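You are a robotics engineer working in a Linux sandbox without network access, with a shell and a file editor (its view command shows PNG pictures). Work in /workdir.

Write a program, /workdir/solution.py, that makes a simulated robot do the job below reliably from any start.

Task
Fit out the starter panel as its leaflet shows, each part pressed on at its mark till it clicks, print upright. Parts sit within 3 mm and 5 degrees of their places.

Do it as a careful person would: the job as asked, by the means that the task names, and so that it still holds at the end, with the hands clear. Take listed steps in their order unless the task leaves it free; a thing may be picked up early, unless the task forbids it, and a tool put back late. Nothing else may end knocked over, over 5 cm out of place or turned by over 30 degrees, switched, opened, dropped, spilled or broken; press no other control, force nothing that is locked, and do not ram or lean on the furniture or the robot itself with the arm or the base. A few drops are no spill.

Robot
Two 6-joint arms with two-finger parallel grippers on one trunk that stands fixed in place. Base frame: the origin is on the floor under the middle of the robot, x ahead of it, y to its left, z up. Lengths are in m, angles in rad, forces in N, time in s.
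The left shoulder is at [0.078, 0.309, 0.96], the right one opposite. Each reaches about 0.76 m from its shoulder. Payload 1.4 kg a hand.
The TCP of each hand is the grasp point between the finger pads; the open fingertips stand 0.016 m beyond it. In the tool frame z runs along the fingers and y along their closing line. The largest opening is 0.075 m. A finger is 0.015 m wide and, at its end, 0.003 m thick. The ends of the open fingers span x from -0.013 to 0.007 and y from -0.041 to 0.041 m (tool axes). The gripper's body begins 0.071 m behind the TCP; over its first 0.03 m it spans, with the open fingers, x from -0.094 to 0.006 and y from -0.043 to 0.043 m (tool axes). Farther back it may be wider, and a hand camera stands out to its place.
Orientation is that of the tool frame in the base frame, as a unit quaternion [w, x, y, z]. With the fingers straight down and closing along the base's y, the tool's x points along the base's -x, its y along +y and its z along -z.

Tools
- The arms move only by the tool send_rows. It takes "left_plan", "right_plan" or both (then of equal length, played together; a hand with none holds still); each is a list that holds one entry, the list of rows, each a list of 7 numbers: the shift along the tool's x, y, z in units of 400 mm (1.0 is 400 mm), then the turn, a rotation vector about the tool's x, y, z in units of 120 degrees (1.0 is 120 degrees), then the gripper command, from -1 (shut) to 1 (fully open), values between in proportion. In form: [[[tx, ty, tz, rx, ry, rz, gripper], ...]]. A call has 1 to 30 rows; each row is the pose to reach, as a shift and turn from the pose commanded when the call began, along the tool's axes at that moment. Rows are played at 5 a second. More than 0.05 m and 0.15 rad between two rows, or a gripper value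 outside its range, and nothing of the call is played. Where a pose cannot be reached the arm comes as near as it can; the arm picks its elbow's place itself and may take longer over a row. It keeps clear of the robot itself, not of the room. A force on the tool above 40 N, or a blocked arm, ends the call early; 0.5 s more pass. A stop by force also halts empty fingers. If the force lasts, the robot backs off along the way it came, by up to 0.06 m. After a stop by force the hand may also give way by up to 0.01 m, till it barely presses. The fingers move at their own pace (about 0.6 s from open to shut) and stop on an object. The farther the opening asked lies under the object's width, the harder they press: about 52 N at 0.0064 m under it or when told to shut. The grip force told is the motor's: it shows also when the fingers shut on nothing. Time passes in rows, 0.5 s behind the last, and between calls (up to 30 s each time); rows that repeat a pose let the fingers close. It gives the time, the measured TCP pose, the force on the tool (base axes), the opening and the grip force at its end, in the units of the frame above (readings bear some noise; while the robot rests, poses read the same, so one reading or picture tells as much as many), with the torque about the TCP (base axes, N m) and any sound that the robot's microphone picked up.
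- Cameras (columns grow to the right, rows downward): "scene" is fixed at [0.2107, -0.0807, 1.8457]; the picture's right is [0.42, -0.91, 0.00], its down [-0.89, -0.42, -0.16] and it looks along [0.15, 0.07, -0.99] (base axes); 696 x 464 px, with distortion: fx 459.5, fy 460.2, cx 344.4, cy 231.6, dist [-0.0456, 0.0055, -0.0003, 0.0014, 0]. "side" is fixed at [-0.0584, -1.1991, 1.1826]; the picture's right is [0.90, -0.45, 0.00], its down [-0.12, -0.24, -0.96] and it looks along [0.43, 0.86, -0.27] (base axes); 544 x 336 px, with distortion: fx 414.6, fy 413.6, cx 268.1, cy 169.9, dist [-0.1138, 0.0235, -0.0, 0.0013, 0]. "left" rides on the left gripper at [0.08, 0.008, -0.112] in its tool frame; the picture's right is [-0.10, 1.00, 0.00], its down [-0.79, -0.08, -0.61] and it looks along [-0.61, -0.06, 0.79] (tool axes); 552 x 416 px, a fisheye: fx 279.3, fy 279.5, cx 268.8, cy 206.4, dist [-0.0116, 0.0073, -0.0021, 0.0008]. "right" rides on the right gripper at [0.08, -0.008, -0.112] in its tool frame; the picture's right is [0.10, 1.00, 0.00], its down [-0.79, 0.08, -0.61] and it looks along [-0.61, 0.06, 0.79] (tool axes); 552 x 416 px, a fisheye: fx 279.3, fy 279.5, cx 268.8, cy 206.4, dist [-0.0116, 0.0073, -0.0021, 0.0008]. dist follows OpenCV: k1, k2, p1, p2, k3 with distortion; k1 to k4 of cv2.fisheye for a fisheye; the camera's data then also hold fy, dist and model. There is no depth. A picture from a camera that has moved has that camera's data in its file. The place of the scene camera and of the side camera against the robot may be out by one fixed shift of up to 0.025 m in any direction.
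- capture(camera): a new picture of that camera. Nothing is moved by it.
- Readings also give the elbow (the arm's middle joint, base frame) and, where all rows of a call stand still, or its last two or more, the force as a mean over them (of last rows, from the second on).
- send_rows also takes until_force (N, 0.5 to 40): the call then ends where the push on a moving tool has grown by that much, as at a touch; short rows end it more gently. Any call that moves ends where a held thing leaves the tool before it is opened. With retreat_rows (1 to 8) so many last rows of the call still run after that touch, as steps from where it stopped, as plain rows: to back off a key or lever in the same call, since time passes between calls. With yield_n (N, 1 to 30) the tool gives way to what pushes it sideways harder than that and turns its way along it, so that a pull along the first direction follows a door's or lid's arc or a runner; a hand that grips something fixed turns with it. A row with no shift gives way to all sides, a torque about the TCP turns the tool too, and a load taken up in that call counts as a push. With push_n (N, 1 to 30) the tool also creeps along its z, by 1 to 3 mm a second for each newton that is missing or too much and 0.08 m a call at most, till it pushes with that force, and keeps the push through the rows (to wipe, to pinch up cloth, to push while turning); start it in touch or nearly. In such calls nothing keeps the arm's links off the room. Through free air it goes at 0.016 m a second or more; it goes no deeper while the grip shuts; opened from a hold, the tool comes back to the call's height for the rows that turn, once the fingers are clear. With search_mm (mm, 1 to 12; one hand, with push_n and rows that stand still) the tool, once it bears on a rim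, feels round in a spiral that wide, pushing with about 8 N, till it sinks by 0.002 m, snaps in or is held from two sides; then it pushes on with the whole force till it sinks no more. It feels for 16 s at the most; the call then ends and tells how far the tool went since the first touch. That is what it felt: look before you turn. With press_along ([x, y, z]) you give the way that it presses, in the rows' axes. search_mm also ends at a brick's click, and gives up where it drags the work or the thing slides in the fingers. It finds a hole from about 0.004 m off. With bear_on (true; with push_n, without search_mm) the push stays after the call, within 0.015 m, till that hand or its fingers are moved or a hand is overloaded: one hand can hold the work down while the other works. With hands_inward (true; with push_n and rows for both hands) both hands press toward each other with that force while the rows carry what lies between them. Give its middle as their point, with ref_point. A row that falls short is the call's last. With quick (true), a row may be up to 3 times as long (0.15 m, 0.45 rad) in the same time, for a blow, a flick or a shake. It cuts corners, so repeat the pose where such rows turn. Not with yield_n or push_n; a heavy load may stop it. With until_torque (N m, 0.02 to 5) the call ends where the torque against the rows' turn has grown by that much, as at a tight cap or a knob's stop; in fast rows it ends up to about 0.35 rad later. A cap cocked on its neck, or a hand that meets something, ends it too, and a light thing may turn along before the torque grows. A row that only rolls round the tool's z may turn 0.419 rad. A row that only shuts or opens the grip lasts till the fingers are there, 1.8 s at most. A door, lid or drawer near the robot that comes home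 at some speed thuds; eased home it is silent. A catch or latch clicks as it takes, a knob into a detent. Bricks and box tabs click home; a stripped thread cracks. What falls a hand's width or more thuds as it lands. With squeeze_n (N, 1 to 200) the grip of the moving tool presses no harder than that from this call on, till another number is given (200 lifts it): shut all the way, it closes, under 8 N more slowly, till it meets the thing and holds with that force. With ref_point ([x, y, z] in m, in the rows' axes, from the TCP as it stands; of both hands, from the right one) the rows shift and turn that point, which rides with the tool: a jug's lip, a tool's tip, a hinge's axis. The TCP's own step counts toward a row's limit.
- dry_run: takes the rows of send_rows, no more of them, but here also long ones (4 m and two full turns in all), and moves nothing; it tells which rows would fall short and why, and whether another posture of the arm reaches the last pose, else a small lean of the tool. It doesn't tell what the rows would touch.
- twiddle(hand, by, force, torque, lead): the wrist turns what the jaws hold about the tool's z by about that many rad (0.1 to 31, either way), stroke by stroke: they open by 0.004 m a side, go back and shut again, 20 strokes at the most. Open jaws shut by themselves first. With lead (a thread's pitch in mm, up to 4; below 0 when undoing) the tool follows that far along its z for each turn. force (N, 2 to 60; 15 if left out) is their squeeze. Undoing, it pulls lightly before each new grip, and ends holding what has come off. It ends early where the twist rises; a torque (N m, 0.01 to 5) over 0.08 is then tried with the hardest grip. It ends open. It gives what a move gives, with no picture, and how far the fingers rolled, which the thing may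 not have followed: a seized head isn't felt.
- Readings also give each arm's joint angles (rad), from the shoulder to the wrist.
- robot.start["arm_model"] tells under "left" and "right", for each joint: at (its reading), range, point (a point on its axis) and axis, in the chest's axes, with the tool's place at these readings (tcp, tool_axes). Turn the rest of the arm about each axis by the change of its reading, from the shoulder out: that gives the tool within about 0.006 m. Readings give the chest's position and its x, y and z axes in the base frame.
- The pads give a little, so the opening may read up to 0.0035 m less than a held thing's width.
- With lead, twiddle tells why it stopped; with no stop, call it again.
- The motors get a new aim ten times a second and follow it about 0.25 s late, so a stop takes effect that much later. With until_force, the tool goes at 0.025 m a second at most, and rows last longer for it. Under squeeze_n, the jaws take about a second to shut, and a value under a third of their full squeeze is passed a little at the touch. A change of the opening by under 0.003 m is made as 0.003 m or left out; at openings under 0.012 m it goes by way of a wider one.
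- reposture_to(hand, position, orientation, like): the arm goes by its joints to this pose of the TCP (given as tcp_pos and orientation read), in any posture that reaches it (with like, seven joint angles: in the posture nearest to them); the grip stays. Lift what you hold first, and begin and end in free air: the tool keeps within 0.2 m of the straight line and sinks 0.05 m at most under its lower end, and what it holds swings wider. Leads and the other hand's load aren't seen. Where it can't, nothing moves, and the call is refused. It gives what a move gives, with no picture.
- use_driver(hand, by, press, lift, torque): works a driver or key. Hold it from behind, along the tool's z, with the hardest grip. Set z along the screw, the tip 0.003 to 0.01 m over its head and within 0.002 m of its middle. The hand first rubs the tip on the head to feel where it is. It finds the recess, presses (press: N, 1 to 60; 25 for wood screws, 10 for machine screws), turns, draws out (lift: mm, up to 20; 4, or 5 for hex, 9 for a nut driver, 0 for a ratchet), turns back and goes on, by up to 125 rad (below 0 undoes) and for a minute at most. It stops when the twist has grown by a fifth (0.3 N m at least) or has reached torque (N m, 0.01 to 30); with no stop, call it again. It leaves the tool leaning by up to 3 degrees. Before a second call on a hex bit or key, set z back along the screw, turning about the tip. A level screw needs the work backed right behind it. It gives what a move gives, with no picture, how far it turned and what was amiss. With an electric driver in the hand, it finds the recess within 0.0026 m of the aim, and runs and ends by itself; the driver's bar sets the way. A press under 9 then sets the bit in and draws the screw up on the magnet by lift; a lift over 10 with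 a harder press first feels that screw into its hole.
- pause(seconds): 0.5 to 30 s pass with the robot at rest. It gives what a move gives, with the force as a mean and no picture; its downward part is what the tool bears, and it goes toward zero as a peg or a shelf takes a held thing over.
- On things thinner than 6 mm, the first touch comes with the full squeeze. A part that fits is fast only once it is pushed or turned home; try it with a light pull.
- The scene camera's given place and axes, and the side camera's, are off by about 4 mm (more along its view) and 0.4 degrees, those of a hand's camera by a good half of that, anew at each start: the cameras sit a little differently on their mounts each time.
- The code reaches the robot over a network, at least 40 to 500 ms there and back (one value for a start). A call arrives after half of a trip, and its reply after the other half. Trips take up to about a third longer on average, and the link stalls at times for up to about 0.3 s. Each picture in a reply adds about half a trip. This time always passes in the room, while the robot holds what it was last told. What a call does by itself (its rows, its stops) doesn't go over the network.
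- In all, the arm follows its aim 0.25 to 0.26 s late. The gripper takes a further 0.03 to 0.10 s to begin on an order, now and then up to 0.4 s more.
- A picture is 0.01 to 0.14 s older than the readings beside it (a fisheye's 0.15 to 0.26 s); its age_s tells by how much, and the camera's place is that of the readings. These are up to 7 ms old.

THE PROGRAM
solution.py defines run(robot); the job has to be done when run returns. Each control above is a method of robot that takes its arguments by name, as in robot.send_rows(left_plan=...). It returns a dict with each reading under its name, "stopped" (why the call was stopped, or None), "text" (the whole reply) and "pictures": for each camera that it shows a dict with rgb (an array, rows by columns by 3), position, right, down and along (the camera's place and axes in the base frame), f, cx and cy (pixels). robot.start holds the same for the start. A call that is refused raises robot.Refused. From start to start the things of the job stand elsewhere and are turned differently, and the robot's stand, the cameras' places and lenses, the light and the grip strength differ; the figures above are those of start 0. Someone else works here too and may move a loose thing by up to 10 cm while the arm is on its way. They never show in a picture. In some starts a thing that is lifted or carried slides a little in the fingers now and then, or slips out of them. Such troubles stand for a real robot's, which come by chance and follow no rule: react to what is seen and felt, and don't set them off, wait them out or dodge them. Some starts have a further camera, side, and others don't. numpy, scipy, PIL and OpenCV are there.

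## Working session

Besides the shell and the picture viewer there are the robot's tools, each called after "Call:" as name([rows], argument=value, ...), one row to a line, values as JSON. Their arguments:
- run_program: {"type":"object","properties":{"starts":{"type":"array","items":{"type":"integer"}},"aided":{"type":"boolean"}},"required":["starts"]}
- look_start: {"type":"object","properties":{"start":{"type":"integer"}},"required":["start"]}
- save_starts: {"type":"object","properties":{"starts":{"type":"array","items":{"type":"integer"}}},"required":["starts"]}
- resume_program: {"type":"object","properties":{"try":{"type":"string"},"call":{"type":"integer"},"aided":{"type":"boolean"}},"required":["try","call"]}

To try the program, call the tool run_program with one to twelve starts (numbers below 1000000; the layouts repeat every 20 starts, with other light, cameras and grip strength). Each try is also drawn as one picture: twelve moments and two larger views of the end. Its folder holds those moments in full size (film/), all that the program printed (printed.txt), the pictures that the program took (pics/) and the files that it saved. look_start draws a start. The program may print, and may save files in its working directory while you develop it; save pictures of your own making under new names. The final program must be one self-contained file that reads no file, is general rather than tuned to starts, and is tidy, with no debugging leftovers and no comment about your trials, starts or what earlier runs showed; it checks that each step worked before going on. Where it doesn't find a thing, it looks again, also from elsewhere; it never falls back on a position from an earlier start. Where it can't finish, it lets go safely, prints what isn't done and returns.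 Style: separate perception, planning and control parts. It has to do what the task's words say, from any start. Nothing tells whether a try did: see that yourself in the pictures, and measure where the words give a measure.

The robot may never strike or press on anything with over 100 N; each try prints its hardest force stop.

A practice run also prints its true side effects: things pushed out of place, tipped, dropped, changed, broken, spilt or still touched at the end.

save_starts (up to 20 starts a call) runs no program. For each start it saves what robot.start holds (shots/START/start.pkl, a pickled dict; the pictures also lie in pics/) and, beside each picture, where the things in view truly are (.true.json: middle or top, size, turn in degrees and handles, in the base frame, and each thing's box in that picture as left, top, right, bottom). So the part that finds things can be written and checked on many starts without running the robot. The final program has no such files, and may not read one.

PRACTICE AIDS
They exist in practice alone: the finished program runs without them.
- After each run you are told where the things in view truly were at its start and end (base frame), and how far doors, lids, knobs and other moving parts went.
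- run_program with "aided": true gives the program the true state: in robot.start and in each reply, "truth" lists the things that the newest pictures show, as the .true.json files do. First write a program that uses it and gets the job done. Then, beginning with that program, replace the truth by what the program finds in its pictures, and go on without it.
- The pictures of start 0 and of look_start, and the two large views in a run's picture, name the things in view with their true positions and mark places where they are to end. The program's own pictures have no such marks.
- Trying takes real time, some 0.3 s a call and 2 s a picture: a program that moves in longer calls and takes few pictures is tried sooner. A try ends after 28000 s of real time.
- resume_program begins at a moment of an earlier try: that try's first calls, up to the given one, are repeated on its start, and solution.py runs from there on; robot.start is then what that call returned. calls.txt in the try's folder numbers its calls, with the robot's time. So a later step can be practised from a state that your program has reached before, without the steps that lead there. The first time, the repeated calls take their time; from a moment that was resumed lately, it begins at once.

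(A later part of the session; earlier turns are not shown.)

```bash
cd /workdir && wc -l src/* && cat src/l_skills.py
```

```text
    66 src/a_geometry.py
   132 src/b_shapes.py
   140 src/c_kit.py
   139 src/d_robot.py
   220 src/e_vision.py
   160 src/f_calibration.py
   298 src/g_finding.py
   105 src/g_scene.py
   208 src/h_planning.py
   268 src/i_regrasp.py
   198 src/k_arm.py
   438 src/l_skills.py
  2372 total


# =============================================================================
# Control: looking, picking, setting down and pressing on
# =============================================================================

EMPTY_GAP = 3 * MM
DITHERS = np.array([(0, 0, 0), (-1, 0.4, 0), (1, -0.4, 0), (-0.5, -0.7, 0), (0.5, 0.7, 0)]) * MM


class Workcell:
    """Both arms and the scene.  One arm works at a time, while the other is parked."""

    def __init__(self, robot):
        self.robot, self.scene = robot, Scene()
        self.arms = {hand: Arm(robot, hand) for hand in HANDS}
        self.arm = self.arms["left"]
        self.load = self.hold = None
        self.suspects, self.astray = [], False
        self.stand, self.stand_offsets = inverse(pose(about(Z, -90), (0.45, 0, 0.74))), {}
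        self.random = np.random.default_rng(0)

    @property
    def foot(self):
        """The held part's origin in the tool frame."""
        return inverse(self.hold.grasp)[:3, 3]

    @property
    def calibrations(self):
        return {hand: arm.calibration for hand, arm in self.arms.items()}

    def planner(self):
        """A planner for the part in the hand."""
        return Planner(self.calibrations, self.scene.obstacles(self.load), self.load, self.hold)

    # ---- getting about

    def space(self, arm, wary=False):
        """What an arm has to keep clear of; `wary` adds all places where an unseen part may be."""
        return Space(arm.calibration, self.scene.obstacles(self.load) + [UNSURVEYED] * wary)

    def use(self, hand):
        if self.arm is not self.arms[hand]:
            self.park()
            self.arm = self.arms[hand]
            self.arm.aim = None
        return self.arm

    def park(self):
        if np.abs(self.arm.q - PARKED).max() > 0.1:
            self.travel(PARKED)

    def travel(self, q, wary=False):
        arm = self.arm
        load = Body(self.load.shape, inverse(self.hold.grasp)) if self.load else None
        way = self.space(arm, wary).route(arm.q, q, max(arm.gap, arm.opening), load)
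        if way is None:
            raise Setback(f"the {arm.hand} arm has no free way")
        arm.correction = pose()
        arm.follow(way, 0.7 if load else 1.0)

    def back_off(self):
        """Raise the hand a little, as far as the arm's reach and the robot's own body let it."""
        arm = self.arm
        q = np.array([arm.joints(shift(share * HOVER * way_out(arm.tool)) @ arm.tool) for share in (1, 0.7, 0.4)])
        free = (joint_slack(q) > 0) & (self.space(arm).spheres(q, arm.gap)[2] > -5 * MM)
        if free.any():
            arm.follow([q[free.argmax()]], 0.35)

    # ---- looking

    def look(self):
        """A picture from the working hand, placed in the world."""
        arm, calibration = self.arm, self.arm.calibration
        arm.correction = pose()
        view = View(self.robot.capture(camera=arm.hand)["pictures"][arm.hand], arm.tool @ calibration.mount)
        view.block_hand(arm.tool, arm.gap)
        self.place_load()
        note(before=view.T)
        fit, holds = self.scene.register(view, 2 * calibration.doubt(arm.q))
        if holds:
            calibration.learn(arm.q, arm.drift, view.T, fit.information)
        arm.correction = view.T @ inverse(calibration.mount) @ inverse(arm.tool)
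        self.place_load()
        note(look=(self, view))
        if self.scene.parts and fit.weight.sum() > 60 and fit.match < 0.33:
            self.astray = True
            raise Setback("the panel isn't where it was")
        return view

    def place_load(self):
        if self.load:
            self.load.T = self.arm.tool @ inverse(self.hold.grasp)

    def allow_shift(self, distance):
        for calibration in self.calibrations.values():
            calibration.loosen(distance)

    def look_at(self, point, distance, merit):
        """Look at a point from the viewpoint that a function of the readings and lines of sight rates best."""
        for extra in (0, 0.04, 0.08):
            q, sights = self.space(self.arm, True).viewpoints(np.array(point), distance + extra)
            if len(q):
                self.arm.opening = FULL_GAP
                self.travel(q[merit(q, sights).argmax()], True)
                return [self.look()]
        return []

    def find_panel(self, *searches):
        """With the arms parked, place the robot roughly in the world, by the fixed camera."""
        picture = self.robot.capture(camera="scene")["pictures"]["scene"]
        for search in searches:
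            self.stand = inverse(search_panel(View(picture, self.stand @ camera_pose(picture)), *search)) @ self.stand

    def find_panel_again(self):
        """Find out how the board has been moved."""
        self.back_off()
        self.park()
        self.find_panel((0.15, [0], range(-30, 31, 4), 12 * MM), (0.03, [0], np.arange(-3, 3.1, 0.5), 4 * MM))
        self.scene.leave_behind(self.stand @ self.stand_offsets[self.arm.hand] @ inverse(self.arm.calibration.base))
        for hand, calibration in self.calibrations.items():
            note("  RELOCATE", to_twist(self.stand @ self.stand_offsets[hand] @ inverse(calibration.base)) * 1000)
            calibration.relocate(self.stand @ self.stand_offsets[hand])
        self.astray = False

    def calibrate(self, hand):
        """Look at the panel in postures as unlike each other as may be."""
        arm, postures, views = self.use(hand), [], []

        def merit(q, sights):
            novelty = [np.linalg.norm((q - other) * (1, 1, 1, 1, 1, 0.6), axis=1) for other in postures]
            return -4 * sights[:, 2] + (np.min(novelty, 0) if postures else -0.3 * np.abs(q[:, 5]))

        for x, y, distance in ((0, 0, 0.36), (0.03, 0, 0.33)) + ((0.05, -0.03, 0.3),) * 3 + ((0.1, 0, 0.3),):
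            views += self.look_at((arm.kinematics.sign * x, y, 0), distance, merit)
            postures.append(arm.q)
        return views

    def scan(self, hand, spots, distance=0.29):
        """Look down on each of these spots; after the first survey, never twice from the same place."""
        arm = self.use(hand)

        def merit(q, sights):
            return -6 * sights[:, 2] - 0.3 * np.abs(q - arm.q).max(1) - 0.5 * np.abs(arm.calibration.tool(q)[:, 0, 0])

        spots = spots + self.random.uniform(-0.025, 0.025, np.shape(spots)) * bool(self.scene.parts)
        return [view for x, y in spots for view in self.look_at((x, y, 0), distance, merit)]

    def scan_side(self, hand):
        spots = [(0.18, 0.16), (0.19, 0.02), (0.19, -0.13), (0.29, -0.07), (0.29, 0.08), (0.38, 0.14), (0.39, 0), (0.38, -0.14)]
        return self.scan(hand, np.array(spots) * (self.arms[hand].kinematics.sign, 1))

    def start_up(self):
        """Find the panel, learn the arms' errors, and find the parts and the leaflet."""
        mounts = {hand: inverse(arm.told) @ camera_pose(self.robot.start["pictures"][hand]) for hand, arm in self.arms.items()}
        for hand in HANDS:
            self.use(hand).follow([PARKED])
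        self.find_panel((0.25, np.arange(-0.1, 0.11, 0.05), range(-30, 31, 5), 12 * MM),
                        (0.03, np.arange(-0.04, 0.041, 0.01), range(-3, 4), 6 * MM))
        for hand, arm in self.arms.items():
            arm.calibration = Calibration(arm.kinematics, self.stand, mounts[hand])
        views = []
        for hand, calibration in self.calibrations.items():
            own = self.calibrate(hand) + self.scan_side(hand)
            calibration.fingertips = find_fingertips(own, calibration.mount)
            calibration.solve()
            self.stand_offsets[hand] = inverse(self.stand) @ calibration.base
            views += own
        self.scene.leaflet = find_leaflet(views)
        self.scene.revise(views, WHOLE_TABLE)

    def search(self, point, least=0.47):
        """Look anew at the surroundings of a point, and at the whole table if a part stays missing."""
        note("  SEARCH", point * 1000, [k.name for k in self.scene.missing])
        ring = np.array([(0, 0), (0.06, 0.06), (0.06, -0.06), (-0.06, -0.06), (-0.06, 0.06)])
        hand = self.arm.hand if abs(point[0]) < 0.08 else HANDS[int(point[0] > 0)]
        views = self.scan(hand, point[:2] + ring, 0.27)
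        self.scene.revise(views, point[:2] + np.outer(SIDES, (0.18, 0.18)))
        if self.scene.missing:
            views += self.scan(hand, 1.3 * ring + (0, -0.03)) + self.scan_side(hand) + self.scan_side(HANDS[hand == HANDS[0]])
            self.scene.revise(views, WHOLE_TABLE, least)

    def watch_load(self):
        """Look how the part lies in the hand, and where that is."""
        view = self.look()
        if self.arm.gap < EMPTY_GAP or not self.scene.track_load(view, self.arm.tool, self.load):
            raise Setback(f"the {self.load.kind.name} doesn't show in the hand as it was taken")
        self.hold = self.hold._replace(grasp=inverse(self.load.T) @ self.arm.tool)
        note(held_T=self.load.T)
        return view

    def miss(self, T):
        """By what twist, about its own origin and in the world's axes, the held part misses a pose."""
        self.place_load()
        return to_twist(shift(-T[:3, 3]) @ self.load.T @ pose(T[:3, :3].T))

    # ---- handling

    def check_pick(self, part, hold):
        """Look whether a part, and those round it, are still where a hold can take it."""
        view, scene = self.look(), self.scene
        if not scene.confirm([view], part) and scene.shown(view, part) > 0.3:
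            raise Setback(f"the {part.kind.name} isn't where it was")
        if not Planner(self.calibrations, scene.obstacles(part), part).allows(hold):
            raise Setback(f"the {part.kind.name} can't be taken that way after all")
        strays = [other for other in scene.strays(view, part.middle) if other not in self.suspects]
        if strays:
            self.suspects += strays
            raise Setback(f"the {strays[0].kind.name} near the {part.kind.name} isn't where it was")

    def grasp(self, part, hold):
        """From above, bring the fingers round a part, clear of its shoulders till the last, and shut them."""
        arm = self.arm
        arm.steer(approach(part, hold, 14 * MM, SHOULDER_ROOM), 3 * MM)
        self.check_pick(part, hold)
        arm.steer(part.T @ hold.reach, 1.8 * MM)
        slide = to_twist(inverse(part.T @ hold.reach @ shift(PAD)) @ arm.tool @ shift(PAD)) * (1, 0, 1, 0, 1, 0)
        arm.grip(0)
        note("   gap %.1f of %.1f" % (arm.gap * 1000, hold.width * 1000))
        if abs(arm.gap - hold.width) > 4 * MM:
            raise Setback(f"the fingers didn't shut on the {part.kind.name} as they should")
        self.load, self.hold = part, hold._replace(grasp=hold.grasp @ shift(PAD) @ from_twist(slide) @ shift(-PAD))
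        arm.burden, arm.clicked = part.kind.weight, False
        part.visited.append(part.T)

    def pick(self, part, hold):
        arm = self.use(hold.hand)
        arm.opening = hold.opening
        self.travel(arm.calibration.joints(approach(part, hold, HOVER, SHOULDER_ROOM)))
        self.check_pick(part, hold)
        try:
            self.grasp(part, hold)
        except Setback:
            arm.grip(hold.opening)
            raise
        finally:
            self.back_off()
        self.watch_load()

    def bring(self, T, tolerance, weights=PLAIN_WEIGHTS, rounds=1):
        """Steer the held part to a nearby pose, and look whether it is there."""
        for _ in range(rounds):
            self.arm.steer(T @ self.hold.grasp, 0.8 * tolerance, self.foot, weights)
            self.look()
            note("   at", self.miss(T) * 1000, "%.1f" % (np.linalg.norm(weights @ self.miss(T)) * 1000), held_T=self.load.T)
            if np.linalg.norm(weights @ self.miss(T)) < tolerance:
                break

    def let_go(self):
        self.arm.burden = 0.0
        self.arm.grip(self.arm.gap + JAW_ROOM)
        self.load.seated, self.load, self.hold = self.arm.clicked, None, None
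        self.back_off()

    def set_down(self, T):
        arm, part = self.arm, self.load
        self.travel(arm.calibration.joints(shift(HOVER * Z) @ T @ self.hold.grasp))
        try:
            self.bring(shift(7 * MM * Z) @ T, 3 * MM, rounds=2)
        except Setback:
            if self.miss(T)[2] > 18 * MM:
                part.visited.append(T)
                raise
        arm.lower(self.foot, part.corners[:, 2].min() - BOARD_Z)
        arm.press(self.foot, -3 * Z)
        self.place_load()
        self.let_go()
        if not self.scene.confirm([self.look()], part):
            raise Setback(f"the {part.kind.name} didn't stay as it was set down")

    def enter(self, goal, rim, leeway):
        """Line the held part up just over the rim of its seat, lower it, and feel for the place where it catches."""
        jacobian, size = self.arm.jacobian(self.foot), self.load.shape.size
        slant = 2.5 * MM * jacobian[:3, 1] / jacobian[2, 1]
        slant[0] = max(slant[0], 0.2 * MM - leeway)
        weights = sliding_weights(jacobian, 0.25, (0.02, 0.04, np.clip(2.2 * size[0], 0.025, 0.1)))
        self.bring(shift(rim * Z + slant) @ goal, 0.75 * MM, weights, rounds=3)
        self.arm.lower(self.foot, self.miss(goal)[2] - rim + 3.5 * MM)
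        note("   low", self.miss(goal) * 1000)
        self.arm.stir(self.foot, -self.miss(goal)[:2])

    def press_home(self, seat, bias):
        """Press harder and harder, leaning a little towards the middle of the seat, till the part clicks or strays."""
        lean = np.clip(-1500 * self.miss(seat)[:2], -2, 2) + (bias, 0)
        for force in np.linspace(12, HARDEST_PRESS, 4):
            note("   F%.0f" % force, self.miss(seat) * 1000)
            if self.arm.clicked or np.abs(self.miss(seat)[:2]).max() > 6 * MM:
                break
            self.arm.press(self.foot, np.r_[lean, -force])
        if self.arm.clicked: note("   click at", self.arm.torques @ np.linalg.pinv(self.arm.jacobian(self.foot)[:3]))
        self.arm.relax()

    def holds_fast(self):
        """Pull at the held part, too lightly to lift the board; tells whether it stays down."""
        arm, start = self.arm, self.arm.tool
        for height in (15 * MM, 28 * MM):
            arm.follow([arm.joints(shift(height * Z) @ start)], 0.15)
            note("   pull %.0f rose %.1f" % (height * 1000, (arm.tool[2, 3] - start[2, 3]) * 1000))
            if arm.tool[2, 3] - start[2, 3] > 7 * MM:
                return False
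        arm.relax()
        return True

    def press_on(self, step, seat):
        arm, part = self.arm, self.load
        over, bias = shift(10 * MM * X + HOVER * Z) @ seat, 0.0
        self.travel(arm.calibration.joints(over @ self.hold.grasp))
        for dither in DITHERS:
            view = self.watch_load()
            if not self.planner().can_press(seat):
                raise Setback(f"the {part.kind.name} has slid in the fingers")
            for base in self.scene.fitted:
                if step.base and base.kind is step.base.kind:
                    self.scene.confirm([view], base, 0.3)
            goal, leeway = plan_seat(self.scene, step, seat)
            note("   goal", to_twist(inverse(seat) @ goal) * 1000, "leeway %.1f" % (leeway * 1000), goal=(goal, step.rim))
            self.bring(shift(4 * MM * X + (step.rim + 8 * MM) * Z) @ goal, 3 * MM)
            self.enter(shift(dither) @ goal, step.rim, leeway)
            self.press_home(goal if step.base else seat, bias)
            if not arm.clicked:
                self.look()
                miss = self.miss(goal)[:3]
                note("   stuck", self.miss(goal) * 1000, "bias %.1f" % bias)
                arm.clicked = np.abs(miss).max() < 3 * MM and self.holds_fast()
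            if arm.clicked:
                break
            if miss[2] < step.rim - 2.5 * MM:
                bias = np.clip(bias - 1500 * miss[0], -4, 2)
            arm.follow([arm.joints(over @ self.hold.grasp)], 0.35)
        else:
            raise Setback(f"the {part.kind.name} didn't click")
        part.T = goal
        self.let_go()
        self.check_seated(part)
        note("   SEATED", part.kind.name, to_twist(shift(-seat[:3, 3]) @ part.T @ pose(seat[:3, :3].T)) * 1000)

    def check_seated(self, part):
        """Look whether a part that has clicked has stayed on, from above if the hand hides it."""
        if part.seated and not self.scene.confirm([self.look()], part):
            views = self.scan(self.arm.hand, part.middle[:2] + np.outer(SIDES, (0.04, 0.02)))
            part.seated = not any(self.scene.plain_in(view, part) for view in views) or self.scene.confirm(views, part)
        if not part.seated:
            raise Setback(f"the {part.kind.name} came off again")

    def carry_out(self, planned, step):
        """Pick a part up and take it where it goes best as it really lies in the hand."""
        part = planned.part
        self.allow_shift(0.7 * MM)
        self.pick(part, planned.hold)
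        move = self.planner().towards(step.seat) if part.kind is step.kind and part.print_known else self.planner().aside(step.seat)
        note("   then", move.pressing, "%.1f" % move.cost, move.destination[:3, 3] * 1000, "z", (move.destination @ self.hold.grasp)[:3, 2])
        if np.isinf(move.cost):
            raise Setback(f"the {part.kind.name} lies badly in the hand")
        if move.pressing:
            self.press_on(step, move.destination)
        else:
            self.set_down(move.destination)
            if planned.pressing:
                part.fumbled.append(planned.hold.reach)

    def recover(self, step):
        """After a setback: let go of a part that has clicked, set any other down, or look for it if the hand has lost it."""
        if self.load and self.arm.clicked:
            self.let_go()
        if self.astray:
            self.find_panel_again()
        if not self.load:
            return
        self.arm.grip(0)
        if self.arm.gap < EMPTY_GAP:
            self.scene.parts.remove(self.load)
            self.load, self.hold, self.arm.burden = None, None, 0.0
            self.back_off()
            self.search(self.arm.tool[:3, 3])
        else:
            self.back_off()
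            with contextlib.suppress(Setback):
                self.watch_load()
            self.set_down(self.planner().aside(step.seat).destination)


# =============================================================================
# The job
# =============================================================================

def do_step(cell, step, most_moves=24, most_dead_ends=3):
    """Fit one part of the leaflet; tells whether it is on."""
    scene, before = cell.scene, len(cell.scene.fitted)
    spared, doubtful, dead_ends = [], None, 0
    for _ in range(most_moves):
        move = None
        try:
            cell.recover(step)
            if len(scene.fitted) > before or dead_ends > most_dead_ends:
                break
            if doubtful is not None:
                cell.search(doubtful, 0.5 - 0.03 * dead_ends)
                doubtful = None
            move = plan_step(cell.calibrations, scene, step, spared)
            if move:
                note(move=(step, move))
                spared.append(move.part)
                cell.carry_out(move, step)
            else:
                note("  DEAD END")
                doubtful = next((part.middle for part in scene.loose if part.kind is step.kind), np.zeros(3))
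                spared, dead_ends = [], dead_ends + 1
        except Setback as setback:
            print(f"Fitting the {step.kind.name}: {setback}.")
            note("  SETBACK", setback, setback=1)
            cell.allow_shift(3 * MM)
            if move:
                move.part.fumbled.append(move.hold.reach)
                doubtful = None if cell.load else move.part.middle
    return len(scene.fitted) > before


def finish(cell, step):
    """Put down whatever is still in a hand, and take the hands clear."""
    for _ in range(3):
        try:
            cell.recover(step)
            return cell.park()
        except Setback as setback:
            print(f"Clearing the hands: {setback}.")


def run(robot):
    cell, left = Workcell(robot), list(STEPS)
    try:
        cell.start_up()
    except Setback as setback:
        print(f"Looking over the table: {setback}.")
    else:
        while left and do_step(cell, left[0]):
            left.pop(0)
        finish(cell, (left or STEPS)[0])
    print("Not fitted: " + ", ".join(step.kind.name for step in left) if left else "The panel is fitted out.")
```

```bash
cd /workdir && cat src/h_planning.py src/i_regrasp.py
```

```text
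# =============================================================================
# Planning: room for the hand, ways through the air, viewpoints and grasps
# =============================================================================

PAD = np.array([0.5, 0, 10]) * MM
PAD_POINTS = np.array([(x, 0, z) for z in (15, 12, 9, 6, 3, 0) for x in np.linspace(max(z - 19, -10), 5, 4)]) * MM
HAND_MARGINS = HAND_RADII + 0.04 * np.maximum(np.linalg.norm(HAND_CENTRES - PAD, axis=1) - 0.01, 0)
BEAM_MARGINS = HAND_RADII + np.where(HAND_CENTRES[:, 0] > 0.02, 5 * MM, 15 * MM)
HAND_CAMERA = np.array([0.08, 0, -0.112])
LINE_OF_SIGHT = unit(PAD - HAND_CAMERA)


def carry(T, points):
    """Points of a frame as the world sees them, for a batch of that frame's poses."""
    return points @ np.swapaxes(T[..., :3, :3], -1, -2) + T[..., None, :3, 3]


def hand_centres(tools, gaps):
    return carry(tools, HAND_CENTRES + np.multiply.outer(gaps, HAND_SIDES[:, None] * Y / 2))


def finger_edges(tools, gaps):
    """Points along the edges of the fingers' inner faces."""
    return carry(tools, FINGER_EDGES * (1, 0, 1) + np.multiply.outer(gaps, FINGER_EDGES * Y / 2))


def room(centres, radii, bodies, enough=0.03):
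    """For each set of spheres, the least distance to the bodies, counted up to `enough`."""
    least = np.full(centres.shape[:-1], enough)
    points, radii, flat = centres.reshape(-1, 3), np.broadcast_to(radii, least.shape).ravel(), least.reshape(-1)
    bottoms = points[:, 2] - radii - enough
    for body in bodies:
        corners = body.corners
        low, high = corners.min(0), corners.max(0)
        near = np.flatnonzero(bottoms < high[2])
        for k in (0, 1):
            near = near[np.abs(points[near, k] - (low[k] + high[k]) / 2) - radii[near] < enough + (high[k] - low[k]) / 2]
        if len(near):
            flat[near] = np.minimum(flat[near], body.distance(points[near]) - radii[near])
    return least.min(-1)


class Space:
    """What one arm has to keep clear of."""

    def __init__(self, calibration, obstacles):
        self.calibration, self.obstacles = calibration, obstacles

    def spheres(self, q, gaps):
        """The arm's spheres in the world, their radii, and their room from the robot's own body."""
        kinematics = self.calibration.kinematics
        links, radii = kinematics.link_spheres(q)
        nominal = kinematics.forward(q)
        centres = np.concatenate([hand_centres(nominal, gaps), links], 1)
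        own = room(centres, np.r_[BEAM_MARGINS, radii + 5 * MM], [Body(SHOULDER_BEAM, pose())])
        return carry(self.calibration.tool(q) @ np.linalg.inv(nominal), centres), np.r_[HAND_MARGINS, radii], own

    def clearance(self, q, gap, load=None):
        """Room round the arm, and round a load (a body in the tool frame), for a batch of readings."""
        centres, radii, own = self.spheres(q, gap)
        if load is not None:
            points = apply(load.T, load.shape.edge_points[::3])
            centres = np.concatenate([centres, carry(self.calibration.tool(q), points)], 1)
            radii = np.r_[radii, np.zeros(len(points))]
        return np.minimum(own + 0.01, room(centres, radii, self.obstacles + [BOARD, TABLE], 0.04))

    def raised(self, q, height):
        """Readings that have the hand higher and drawn in a little, turned as little as may be."""
        weights = np.array([1, 1, 1, 0.1, 0.1, 0.1])[:, None]
        for _ in range(3):
            jacobian = self.calibration.kinematics.jacobian(q, PAD) * weights
            stiff = 1e-3 + 3e-4 / np.maximum(np.minimum(q - JOINT_LOW, JOINT_HIGH - q), 0.01) ** 2
            step = np.linalg.solve(jacobian.T @ jacobian + np.diag(stiff), jacobian[2] * height / 3)
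            q = np.clip(q + step, JOINT_LOW + 0.05, JOINT_HIGH - 0.05)
        return q

    def route(self, start, goal, gap, load=None):
        """Waypoints of a short way with room to spare, or None."""
        def tips(q):
            return carry(self.calibration.kinematics.forward(q), np.array([PAD, (0.08, 0, -0.11), (-0.09, 0, -0.06)]))

        def shortfall(points):
            q = np.vstack([np.linspace(a, b, int(np.abs(b - a).max() / 0.04) + 2) for a, b in zip(points, points[1:])])
            away = np.linalg.norm(tips(q)[:, None] - tips(ends), axis=-1).max(-1)
            wanted = np.minimum((at_ends - 2 * MM + 0.15 * away).min(1), 0.028)
            clearance = self.clearance(q, gap, load)
            return (wanted - clearance).max(), clearance.min()

        ends = np.array([start, goal])
        at_ends = self.clearance(ends, gap, load)
        ups, downs = ([self.raised(q, height) for height in (0.03, 0.07, 0.12, 0.2)] for q in ends)
        ways = [[]] + [[q] for q in ups + downs] + [[a, b] for a in ups for b in downs]
        random = np.random.default_rng(0)
        detours = []
        for _ in range(60):
            a, b = ups[random.integers(3)], downs[random.integers(3)]
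            middle = self.raised(a + random.random(6) * (b - a) + random.normal(0, 0.3, 6), 0.05)
            detours += [[a, middle, b], [middle]]
        best = (np.inf, None)
        for group in (ways, detours):
            for way in sorted(group, key=lambda way: np.abs(np.diff([start, *way, goal], axis=0)).max(1).sum()):
                lack, least = shortfall([start, *way, goal])
                if lack <= 0:
                    return [*way, goal]
                if lack < best[0] and least > min(at_ends.min(), 0.012) - 4 * MM:
                    best = (lack, [*way, goal])
        return best[1]

    def viewpoints(self, point, distance, gap=FULL_GAP):
        """Readings from which the camera sees a point clear of the fingers, and the lines of sight."""
        sight = unit(np.array([-0.22, 0, 1]))
        T = np.tile(np.eye(4), (len(VIEW_TURNS), 1, 1))
        T[:, :3, :3] = VIEW_TURNS
        T[:, :3, 3] = point - VIEW_TURNS @ (distance * sight + self.calibration.mount[:3, 3])
        q = self.calibration.joints(T)
        keep = np.flatnonzero(joint_slack(q) > 0.08)
        if len(keep):
            keep = keep[self.clearance(q[keep], gap) > 0.025]
        return q[keep], VIEW_TURNS[keep] @ sight


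VIEW_TURNS = np.array([about(Z, heading) @ about(X, 180 - lean) @ about(Z, roll)
                       for lean in (0, 15, 30, 45) for heading in range(0, 360, 30 if lean else 360)
                       for roll in range(0, 360, 30)])


# Joints stick and then slip by at least a certain step, and end that step with some scatter.
LEAST_STEPS = np.array([1.5, 9, 8, 4, 5, 4]) * 0.001
STEP_SCATTER = np.array([1.3, 3, 4, 2.5, 1.7, 1.7]) * 0.001
JOINT_SETS = np.array(list(itertools.product((0, 1), repeat=6)))
SHOULDER, LIGHT_JOINTS = np.eye(6)[1], np.array([1, 0, 0, 1, 1, 0])
PLAIN_WEIGHTS = np.diag([1, 1, 1, 0.04, 0.04, 0.04])


def plan_nudge(jacobian, error):
    """The joint steps that best make up a small error; the fewer joints move, the less it scatters."""
    steps = np.linalg.pinv(jacobian * JOINT_SETS[:, None]) @ error * JOINT_SETS
    steps = np.sign(steps) * np.clip(np.abs(steps), LEAST_STEPS, 0.05)
    misses = ((error - steps @ jacobian.T) ** 2).sum(1) + 0.6 * JOINT_SETS @ ((STEP_SCATTER * jacobian) ** 2).sum(0)
    return steps[misses.argmin()]


def sliding_weights(jacobian, height, levers):
    """Weights for a twist that count how far a point ends off sideways when the shoulder has made up its height."""
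    weights = np.diag([1.0, 1, height, *levers])
    weights[:2, 2] = -jacobian[:2, 1] / jacobian[2, 1]
    return weights


class Grasps:
    """All the ways to pinch one kind of part: tool poses in its frame, widths, and how poor each hold is."""

    def __init__(self, shape):
        self.shape = shape
        self.lo, self.hi = shape.lo[:shape.solids], shape.hi[:shape.solids]
        volumes = (self.hi - self.lo).prod(1)
        self.balance = volumes @ (self.lo + self.hi) / 2 / volumes.sum()
        found, spacing = [], min(3 * MM, shape.size.min() / 6)
        for axis in range(3):
            first = np.roll(np.eye(3), axis - 1, 0)
            turns = np.array([about(np.eye(3)[axis], angle) @ first @ about(Z, flip)
                              for angle in np.arange(0, 360, 7.5 if axis == 1 else 15) for flip in (0, 180)])
            tried = []
            for index in np.flatnonzero(volumes > 0.22 * volumes.max()):
                unserved = turns
                for inset in (9.5 * MM, 4.5 * MM):
                    served = np.zeros(len(unserved), bool)
                    for place in self._pad_places(index, axis, inset):
                        if len(unserved) and all(np.abs(place - other).max() > spacing for other in tried):
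                            tried.append(place)
                            found.append(self._pinch(axis, place, unserved))
                            served |= np.isfinite(found[-1][2])
                    unserved = unserved[~served | (axis == 1) & (unserved[:, 2, 2] < -0.75)]
        T, width, cost = (np.concatenate(column) for column in zip(*found))
        self.T, self.width, self.cost = (column[np.isfinite(cost)] for column in (T, width, cost))

    def _pad_places(self, index, axis, inset):
        """Spots on a box's faces across an axis: in their middle, as near to each side as a fingertip gets when
        the part lies on that side, and on the rims of a narrow face, where a finger is clear of the next part."""
        low, high = self.lo[index], self.hi[index]
        spots = [[(a + b) / 2, a + inset, b - inset] + [a, b] * int(b - a < 13 * MM) for a, b in zip(low, high)]
        spots[axis] = [0]
        return map(np.array, itertools.product(*spots))

    def _pinch(self, axis, place, turns):
        plane = [k for k in range(3) if k != axis]
        T = np.array([pose(R, place - R @ PAD) for R in turns])
        pads = carry(T, PAD_POINTS)[:, :, None, plane]
        covered = ((pads > self.lo[:, plane]) & (pads < self.hi[:, plane])).all(3)
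        upper = np.where(covered, self.hi[:, axis], -1).max(2)
        lower = np.where(covered, self.lo[:, axis], 1).min(2)
        top, bottom = upper.max(1, keepdims=True), lower.min(1, keepdims=True)
        contact = ((upper > top - MM) & (lower < bottom + MM)).mean(1)
        T[:, axis, 3] = (top + bottom)[:, 0] / 2
        width = (top - bottom)[:, 0]
        clear = room(hand_centres(T, width + 16 * MM), HAND_MARGINS, [Body(self.shape, pose())], 8 * MM)
        x, _, z = np.moveaxis(carry(np.linalg.inv(T), self.shape.corners) - HAND_CAMERA, -1, 0)
        unseen = (np.abs(np.arctan2(-x, z) - 0.45) > 0.48).mean(1)
        cost = (1.5 * (1 - contact) + 15 * np.linalg.norm((place - self.balance)[plane]) + 2 * np.exp(-clear / (2 * MM))
                + 4 * unseen * (self.shape.radius > 0.08))
        return T, width, np.where((contact > 0.3) & (clear > 0.9 * MM) & (width > 5 * MM) & (width < 60 * MM), cost, np.inf)


@functools.lru_cache(maxsize=None)
def grasps_of(kind):
    return Grasps(kind.shape)


# =============================================================================
# Planning: which hand takes a part how, and where it sets it down to take it anew
# =============================================================================

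HOVER = 0.05
JAW_ROOM, SHOULDER_ROOM = 14 * MM, 4 * MM
HARDEST_PRESS = 31.0

# `reach` is the tool's pose in the part's frame before the fingers shut, `grasp` after.
Hold = collections.namedtuple("Hold", "hand reach opening grasp width")
Move = collections.namedtuple("Move", "part hold destination pressing cost")

# Fingers that come in askew turn the part square as they shut: (degrees, change of the tool's pose).
SKEWS = [(0, pose())] + [(abs(angle), shift(PAD) @ pose(about(axis, angle)) @ shift(-PAD))
                         for axis in (X, Z) for angle in (-18, -9, 9, 18)]


def way_out(tools):
    """Upwards, as nearly as the open fingers can leave a part that way."""
    closing = tools[..., :3, 1]
    return unit(Z - closing * closing[..., 2:])


def approach(part, hold, height, aside):
    """A tool pose on the way to a hold: so high over it, and so far towards the part's top."""
    tool = part.T @ shift(aside * Z) @ hold.reach
    return shift(height * way_out(tool)) @ tool


class Planner:
    """Finds the easiest chain of picks and set-downs that brings one part to a goal."""

    MOVE_COST = 2.0

    def __init__(self, calibrations, obstacles, part, hold=None):
        """`hold` tells how the part is in a hand already."""
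        self.spaces = {hand: Space(calibrations[hand], obstacles) for hand in HANDS}
        self.obstacles, self.part, self.hold, self.grasps = obstacles, part, hold, grasps_of(part.kind)
        self.attitude = max(ATTITUDES, key=lambda attitude: attitude[2] @ part.T[2, :3])

    def strain(self, hand, tools, widths, pressing=False, grace=0.0, degrees=0):
        """How awkward each tool pose is for an arm; infinite where it can't be had, even with `grace` less room."""
        space = self.spaces[hand]
        calibration, openings = space.calibration, self._opening(widths, degrees)
        strain = np.full(len(tools), np.inf)
        index = np.flatnonzero((tools[:, 2, 2] < -0.25) & (np.abs(tools[:, 2, 1]) < 0.7))
        above = tools[index]
        above[:, :3, 3] += HOVER * way_out(above)
        q, q_above = calibration.joints(tools[index]), calibration.joints(above)
        slack = np.minimum(joint_slack(q), joint_slack(q_above) + 0.03)
        if pressing:
            aims = q - HARDEST_PRESS * calibration.jacobian(q, PAD)[:, 2] / JOINT_STIFFNESS
            slack = np.minimum(slack, joint_slack(aims) + 0.08)
        keep = slack > (0.03 if grace else 0.09)
        if keep.any():
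            index, q, q_above, slack = index[keep], q[keep], q_above[keep], slack[keep]
            centres, radii, own = space.spheres(q, openings[index])
            near = own < 0.03
            if near.any():
                own[near] = np.minimum(own[near], space.spheres(q_above[near], openings[index][near])[2])
            ground = room(centres, radii, [BOARD, TABLE], 0.012)
            things = np.minimum(np.maximum(own, own / 4), room(centres, radii, self.obstacles, 0.018))
            cost = np.exp(-ground / (3 * MM)) + 2 * np.exp(-slack / 0.15) + 6 * (1 + tools[index, 2, :3] @ LINE_OF_SIGHT) ** 2
            lean = 1 + tools[index, 2, 2]
            if pressing:
                things = np.minimum(things, room(finger_edges(tools[index], widths[index]), 0.5 * MM, self.obstacles, 0.018))
                cost += 5 * lean + 70 * lean ** 2 + 3 * np.exp((JOINT_LOW[2] - q[:, 2]) / 0.3)
            else:
                hidden = room(carry(tools[index], np.linspace(HAND_CAMERA, PAD, 10)[1:-1]), 0, self.obstacles, 3 * MM) < 2 * MM
                cost += 1.5 * lean + 3 * hidden
            lack = np.maximum(np.maximum(-ground, 0.5 * MM - things), 0)
            cost += 2.5 * np.exp(-things / (4 * MM)) + 6 * lack / MM
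            strain[index] = np.where(lack < grace + (0.2 if pressing else 1.2) * MM, cost, np.inf)
        return strain

    def allows(self, hold):
        """Whether a hold, chosen earlier, will still do."""
        tools, widths = (self.part.T @ hold.reach)[None], np.array([hold.opening - JAW_ROOM])
        return np.isfinite(self.strain(hold.hand, tools, widths, grace=2 * MM)[0])

    def can_press(self, seat):
        """Whether the part can be pressed on as it lies in the hand."""
        return np.isfinite(self._first_move(seat[None], None, 0, True).cost)

    def _table(self, hand, poses, columns, pressing=False):
        """Strain of the chosen grasps (a mask) on the part at each pose."""
        table = np.full((len(poses), len(self.grasps.T)), np.inf, np.float32)
        index = np.flatnonzero(np.broadcast_to(columns, len(self.grasps.T)))
        batch = 2500 // (len(index) + 1) + 1
        for first in range(0, len(poses) if len(index) else 0, batch):
            tools = poses[first:first + batch, None] @ self.grasps.T[index]
            widths = np.tile(self.grasps.width[index], len(tools))
            table[first:first + batch, index] = self.strain(hand, tools.reshape(-1, 4, 4), widths, pressing).reshape(len(tools), -1)
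        if pressing:
            table += 80 * np.hypot(*carry(self.grasps.T, PAD[None])[:, 0, :2].T)
        return table

    def picks(self):
        """For each hand and grasp, the cost of taking the part from where it is, and the skew to do it with."""
        picks = {}
        for hand in HANDS:
            costs = []
            for degrees, skew in SKEWS:
                tools, openings = self.part.T @ self.grasps.T @ skew, self._opening(self.grasps.width, degrees)
                cost = self.strain(hand, tools, self.grasps.width, degrees=degrees) + self.grasps.cost + self.MOVE_COST
                index = np.flatnonzero(np.isfinite(cost))
                if len(index):
                    cost[index] += self._pick_hazards(tools[index], openings[index], degrees)
                costs.append(cost)
            picks[hand] = np.min(costs, 0), np.argmin(costs, 0)
        return picks

    def _pick_hazards(self, tools, openings, degrees):
        """The cost of a hold like one that has failed, and of coming in askew."""
        cost = np.zeros(len(tools))
        for reach in self.part.fumbled:
            cost += 3 * (np.abs(carry(tools - self.part.T @ reach, np.array([PAD, HAND_CAMERA]))).max((1, 2)) < 0.025)
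        if degrees:
            clear = room(hand_centres(tools, openings), HAND_MARGINS, [self.part], 5 * MM)
            cost += np.where(clear > 1.5 * MM, 1.5 + 0.1 * degrees + 2 * np.exp(-clear / (2 * MM)), np.inf)
        return cost

    @staticmethod
    def _opening(width, degrees):
        return np.minimum(width + JAW_ROOM + 0.4 * MM * degrees, FULL_GAP)

    @property
    def easiest_pick(self):
        return self.MOVE_COST if self.hold else min(costs.min() for costs, _ in self.picks.values())

    def easiest_press(self, hand, seat):
        return self._table(hand, self._twins(seat), True, True).min()

    def _twins(self, T):
        """The poses in which the part looks the same as in this one."""
        return np.array([T, T @ HALF_TURN][:1 + self.part.kind.symmetric])

    def _usable(self, hand):
        """The grasps that a first move may have."""
        return False if self.hold else np.isfinite(self.picks[hand][0])

    def _first_move(self, poses, tables, to_go, pressing):
        """The best move to one of some poses, each with a cost that is still to come."""
        if self.hold:
            widths, grace = np.full(len(poses), self.hold.width), (1 if pressing else 3) * MM
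            costs = to_go + self.strain(self.hold.hand, poses @ self.hold.grasp, widths, pressing, grace)
            return Move(self.part, self.hold, poses[costs.argmin()], pressing, costs.min() + self.MOVE_COST)
        moves = []
        for hand, (picks, skews) in self.picks.items():
            costs = picks + tables[hand] + to_go[:, None]
            row, column = np.unravel_index(costs.argmin(), costs.shape)
            grasp, width, (degrees, skew) = self.grasps.T[column], self.grasps.width[column], SKEWS[skews[column]]
            hold = Hold(hand, grasp @ skew, self._opening(width, degrees), grasp, width)
            moves.append(Move(self.part, hold, poses[row], pressing, costs.min()))
        return min(moves, key=lambda move: move.cost)

    def resting_poses(self, attitudes, count=12):
        """Poses on free spots of the board, and their costs for being cramped or for having been tried."""
        shape = self.part.shape
        spots = np.array([(side * x, y, BOARD_Z) for side in SIDES
                          for x in np.arange(0.135, 0.331, 0.015) for y in np.arange(-0.165, 0.1, 0.015)])
        free = room(spots[:, None] + 0.01 * Z, 0, self.obstacles, 0.1)
        merit = np.minimum(free, 0.08) - 0.1 * remoteness(spots)
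        poses = []
        for number in range(count):
            spot = spots[merit.argmax()]
            merit[np.linalg.norm(spots - spot, axis=1) < 0.07] = -1
            for attitude, yaw in itertools.product(attitudes, range(10 * (number % 3), 360, 30)):
                T = pose(about(Z, yaw) @ attitude, spot) @ shift(-shape.middle)
                poses.append(shift((BOARD_Z - apply(T, shape.corners)[:, 2].min()) * Z) @ T)
        poses = np.array(poses)
        points = carry(poses, shape.edge_points[::3])
        gaps = room(points, 0, self.obstacles)
        keep = (gaps > 8 * MM) & (BOARD.distance(points * (1.01, 1.02, 0) + BOARD_Z * Z).max(1) < 0.1 * MM)
        keep[gaps.argmax()] = True
        costs = 3 * np.exp(-gaps / (8 * MM))
        for T in self.part.visited:
            for twin in self._twins(T):
                costs += 4 * (np.abs(points - apply(twin, shape.edge_points[::3])).max((1, 2)) < 0.02)
        return poses[keep], costs[keep]

    def towards(self, seat):
        """The next move that brings the part towards being pressed on at a seat; its cost is infinite if none does."""
        goals = self._twins(seat)
        ends = {hand: self._table(hand, goals, True, True) for hand in HANDS}
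        best = self._first_move(goals, ends, np.zeros(len(goals)), True)
        floor = min(ends[hand].min() for hand in HANDS) + self.easiest_pick
        for stops, attitudes in ((1, ATTITUDES[:1]), (2, [np.eye(3), self.attitude]), (3, ATTITUDES[:5])):
            if np.isinf(floor) or best.cost < floor + stops * (self.MOVE_COST + 2.5):
                break
            poses, cramped = self.resting_poses(attitudes)
            tables = {hand: self._table(hand, poses, self._usable(hand) | np.isfinite(ends[hand]).any(0) | (stops > 1))
                      for hand in HANDS}
            onward = {hand: ends[hand].min(0) for hand in HANDS}
            for _ in range(stops):
                to_go = cramped + self.MOVE_COST + np.min(
                    [(tables[hand] + (self.grasps.cost + onward[hand])).min(1) for hand in HANDS], 0)
                onward = {hand: np.minimum(onward[hand], (tables[hand] + to_go[:, None]).min(0)) for hand in HANDS}
            best = min(best, self._first_move(poses, tables, to_go, False), key=lambda move: move.cost)
        return best

    def aside(self, seat):
        """The move that sets the part down on a free and handy spot, standing if it can, and not next to a seat."""
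        poses, costs = self.resting_poses([np.eye(3), self.attitude])
        tables = {hand: self._table(hand, poses, self._usable(hand)) for hand in HANDS}
        spots = poses[:, :3, 3]
        costs += 10 * remoteness(spots) + 5 * (poses[:, 2, 2] < 0.9) + 30 * np.maximum(0.18 - np.linalg.norm(spots - seat[:3, 3], axis=1), 0)
        return self._first_move(poses, tables, costs, False)


def remoteness(points):
    """How far points are from the places beside the panel where the hands work best."""
    return np.hypot(np.abs(points[:, 0]) - 0.22, points[:, 1] + 0.03)


def plan_seat(scene, step, seat):
    """A seat as it suits the part under it or to its left, and how much farther left the part could go."""
    if step.base:
        base = next(part for part in scene.fitted if part.kind is step.base.kind)
        upright = base.T if base.T[0, 0] > 0 else base.T @ HALF_TURN
        change = to_twist(inverse(seat) @ upright @ inverse(step.base.seat) @ seat)
        return seat @ from_twist(change * (1, 1, 0, 0, 0, 1)), np.inf
    if step.kind is COVER:
        return seat, np.inf
    edges = [part.corners[:, 0].max() for part in scene.fitted if abs(part.middle[1] - seat[1, 3]) < 0.02]
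    limit = max(edges + [FIXED_STOP[1] * MM]) - apply(seat, step.kind.shape.corners)[:, 0].min()
    aside = np.clip(limit + 0.1 * MM, -0.3 * MM, 0.9 * MM)
    return shift(aside * X) @ seat, aside - limit


def plan_step(calibrations, scene, step, spared=()):
    """The next move for a step of the leaflet, or None.  It may be that of another part: one that is in the
    way, or that this step would shut in.  `spared` are parts that were already moved for such a reason."""
    def planner(part, *without, more=()):
        return Planner(calibrations, scene.obstacles(part, *without) + list(more), part)

    def shut_in(other):
        return planner(other, more=[ghost]).easiest_pick > max(planner(other).easiest_pick + 1, 6)

    def hinders(other, part):
        hand, rest = HANDS[int(part.middle[0] > 0)], [loose for loose in scene.loose if loose is not other]
        return planner(part, *rest).easiest_press(hand, seat) > planner(part, *scene.loose).easiest_press(hand, seat) + 5

    def first_aside(parts):
        moves = (planner(part).aside(seat) for part in parts)
        return next((move for move in moves if np.isfinite(move.cost)), None)

    kind, seat = step.kind, step.seat
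    ghost = Body(kind.shape, seat)
    others = [part for part in scene.loose if part not in spared]
    candidates = [part for part in scene.loose if part.kind is kind]
    if not candidates:
        return None
    move = first_aside(other for other in nearby(ghost, others, 0.12) if other.kind is not kind and shut_in(other))
    if move:
        return move
    move = min((planner(part).towards(seat) if part.print_known else planner(part).aside(seat) for part in candidates),
               key=lambda move: move.cost + 10 * (not move.part.print_known))
    if not (move.pressing and move.cost < 12):
        move = first_aside(other for other in nearby(ghost, others, 0.15) if other is not move.part and hinders(other, move.part)) or move
    if np.isfinite(move.cost):
        return move
    crowd = [(np.isinf(planner(part, other).easiest_pick), other.distance(part.middle), other)
             for part in candidates for other in nearby(part, others, 0.08) + nearby(ghost, others, 0.15) if other is not part]
    return first_aside(other for *_, other in sorted(crowd, key=lambda entry: entry[:2]))
```

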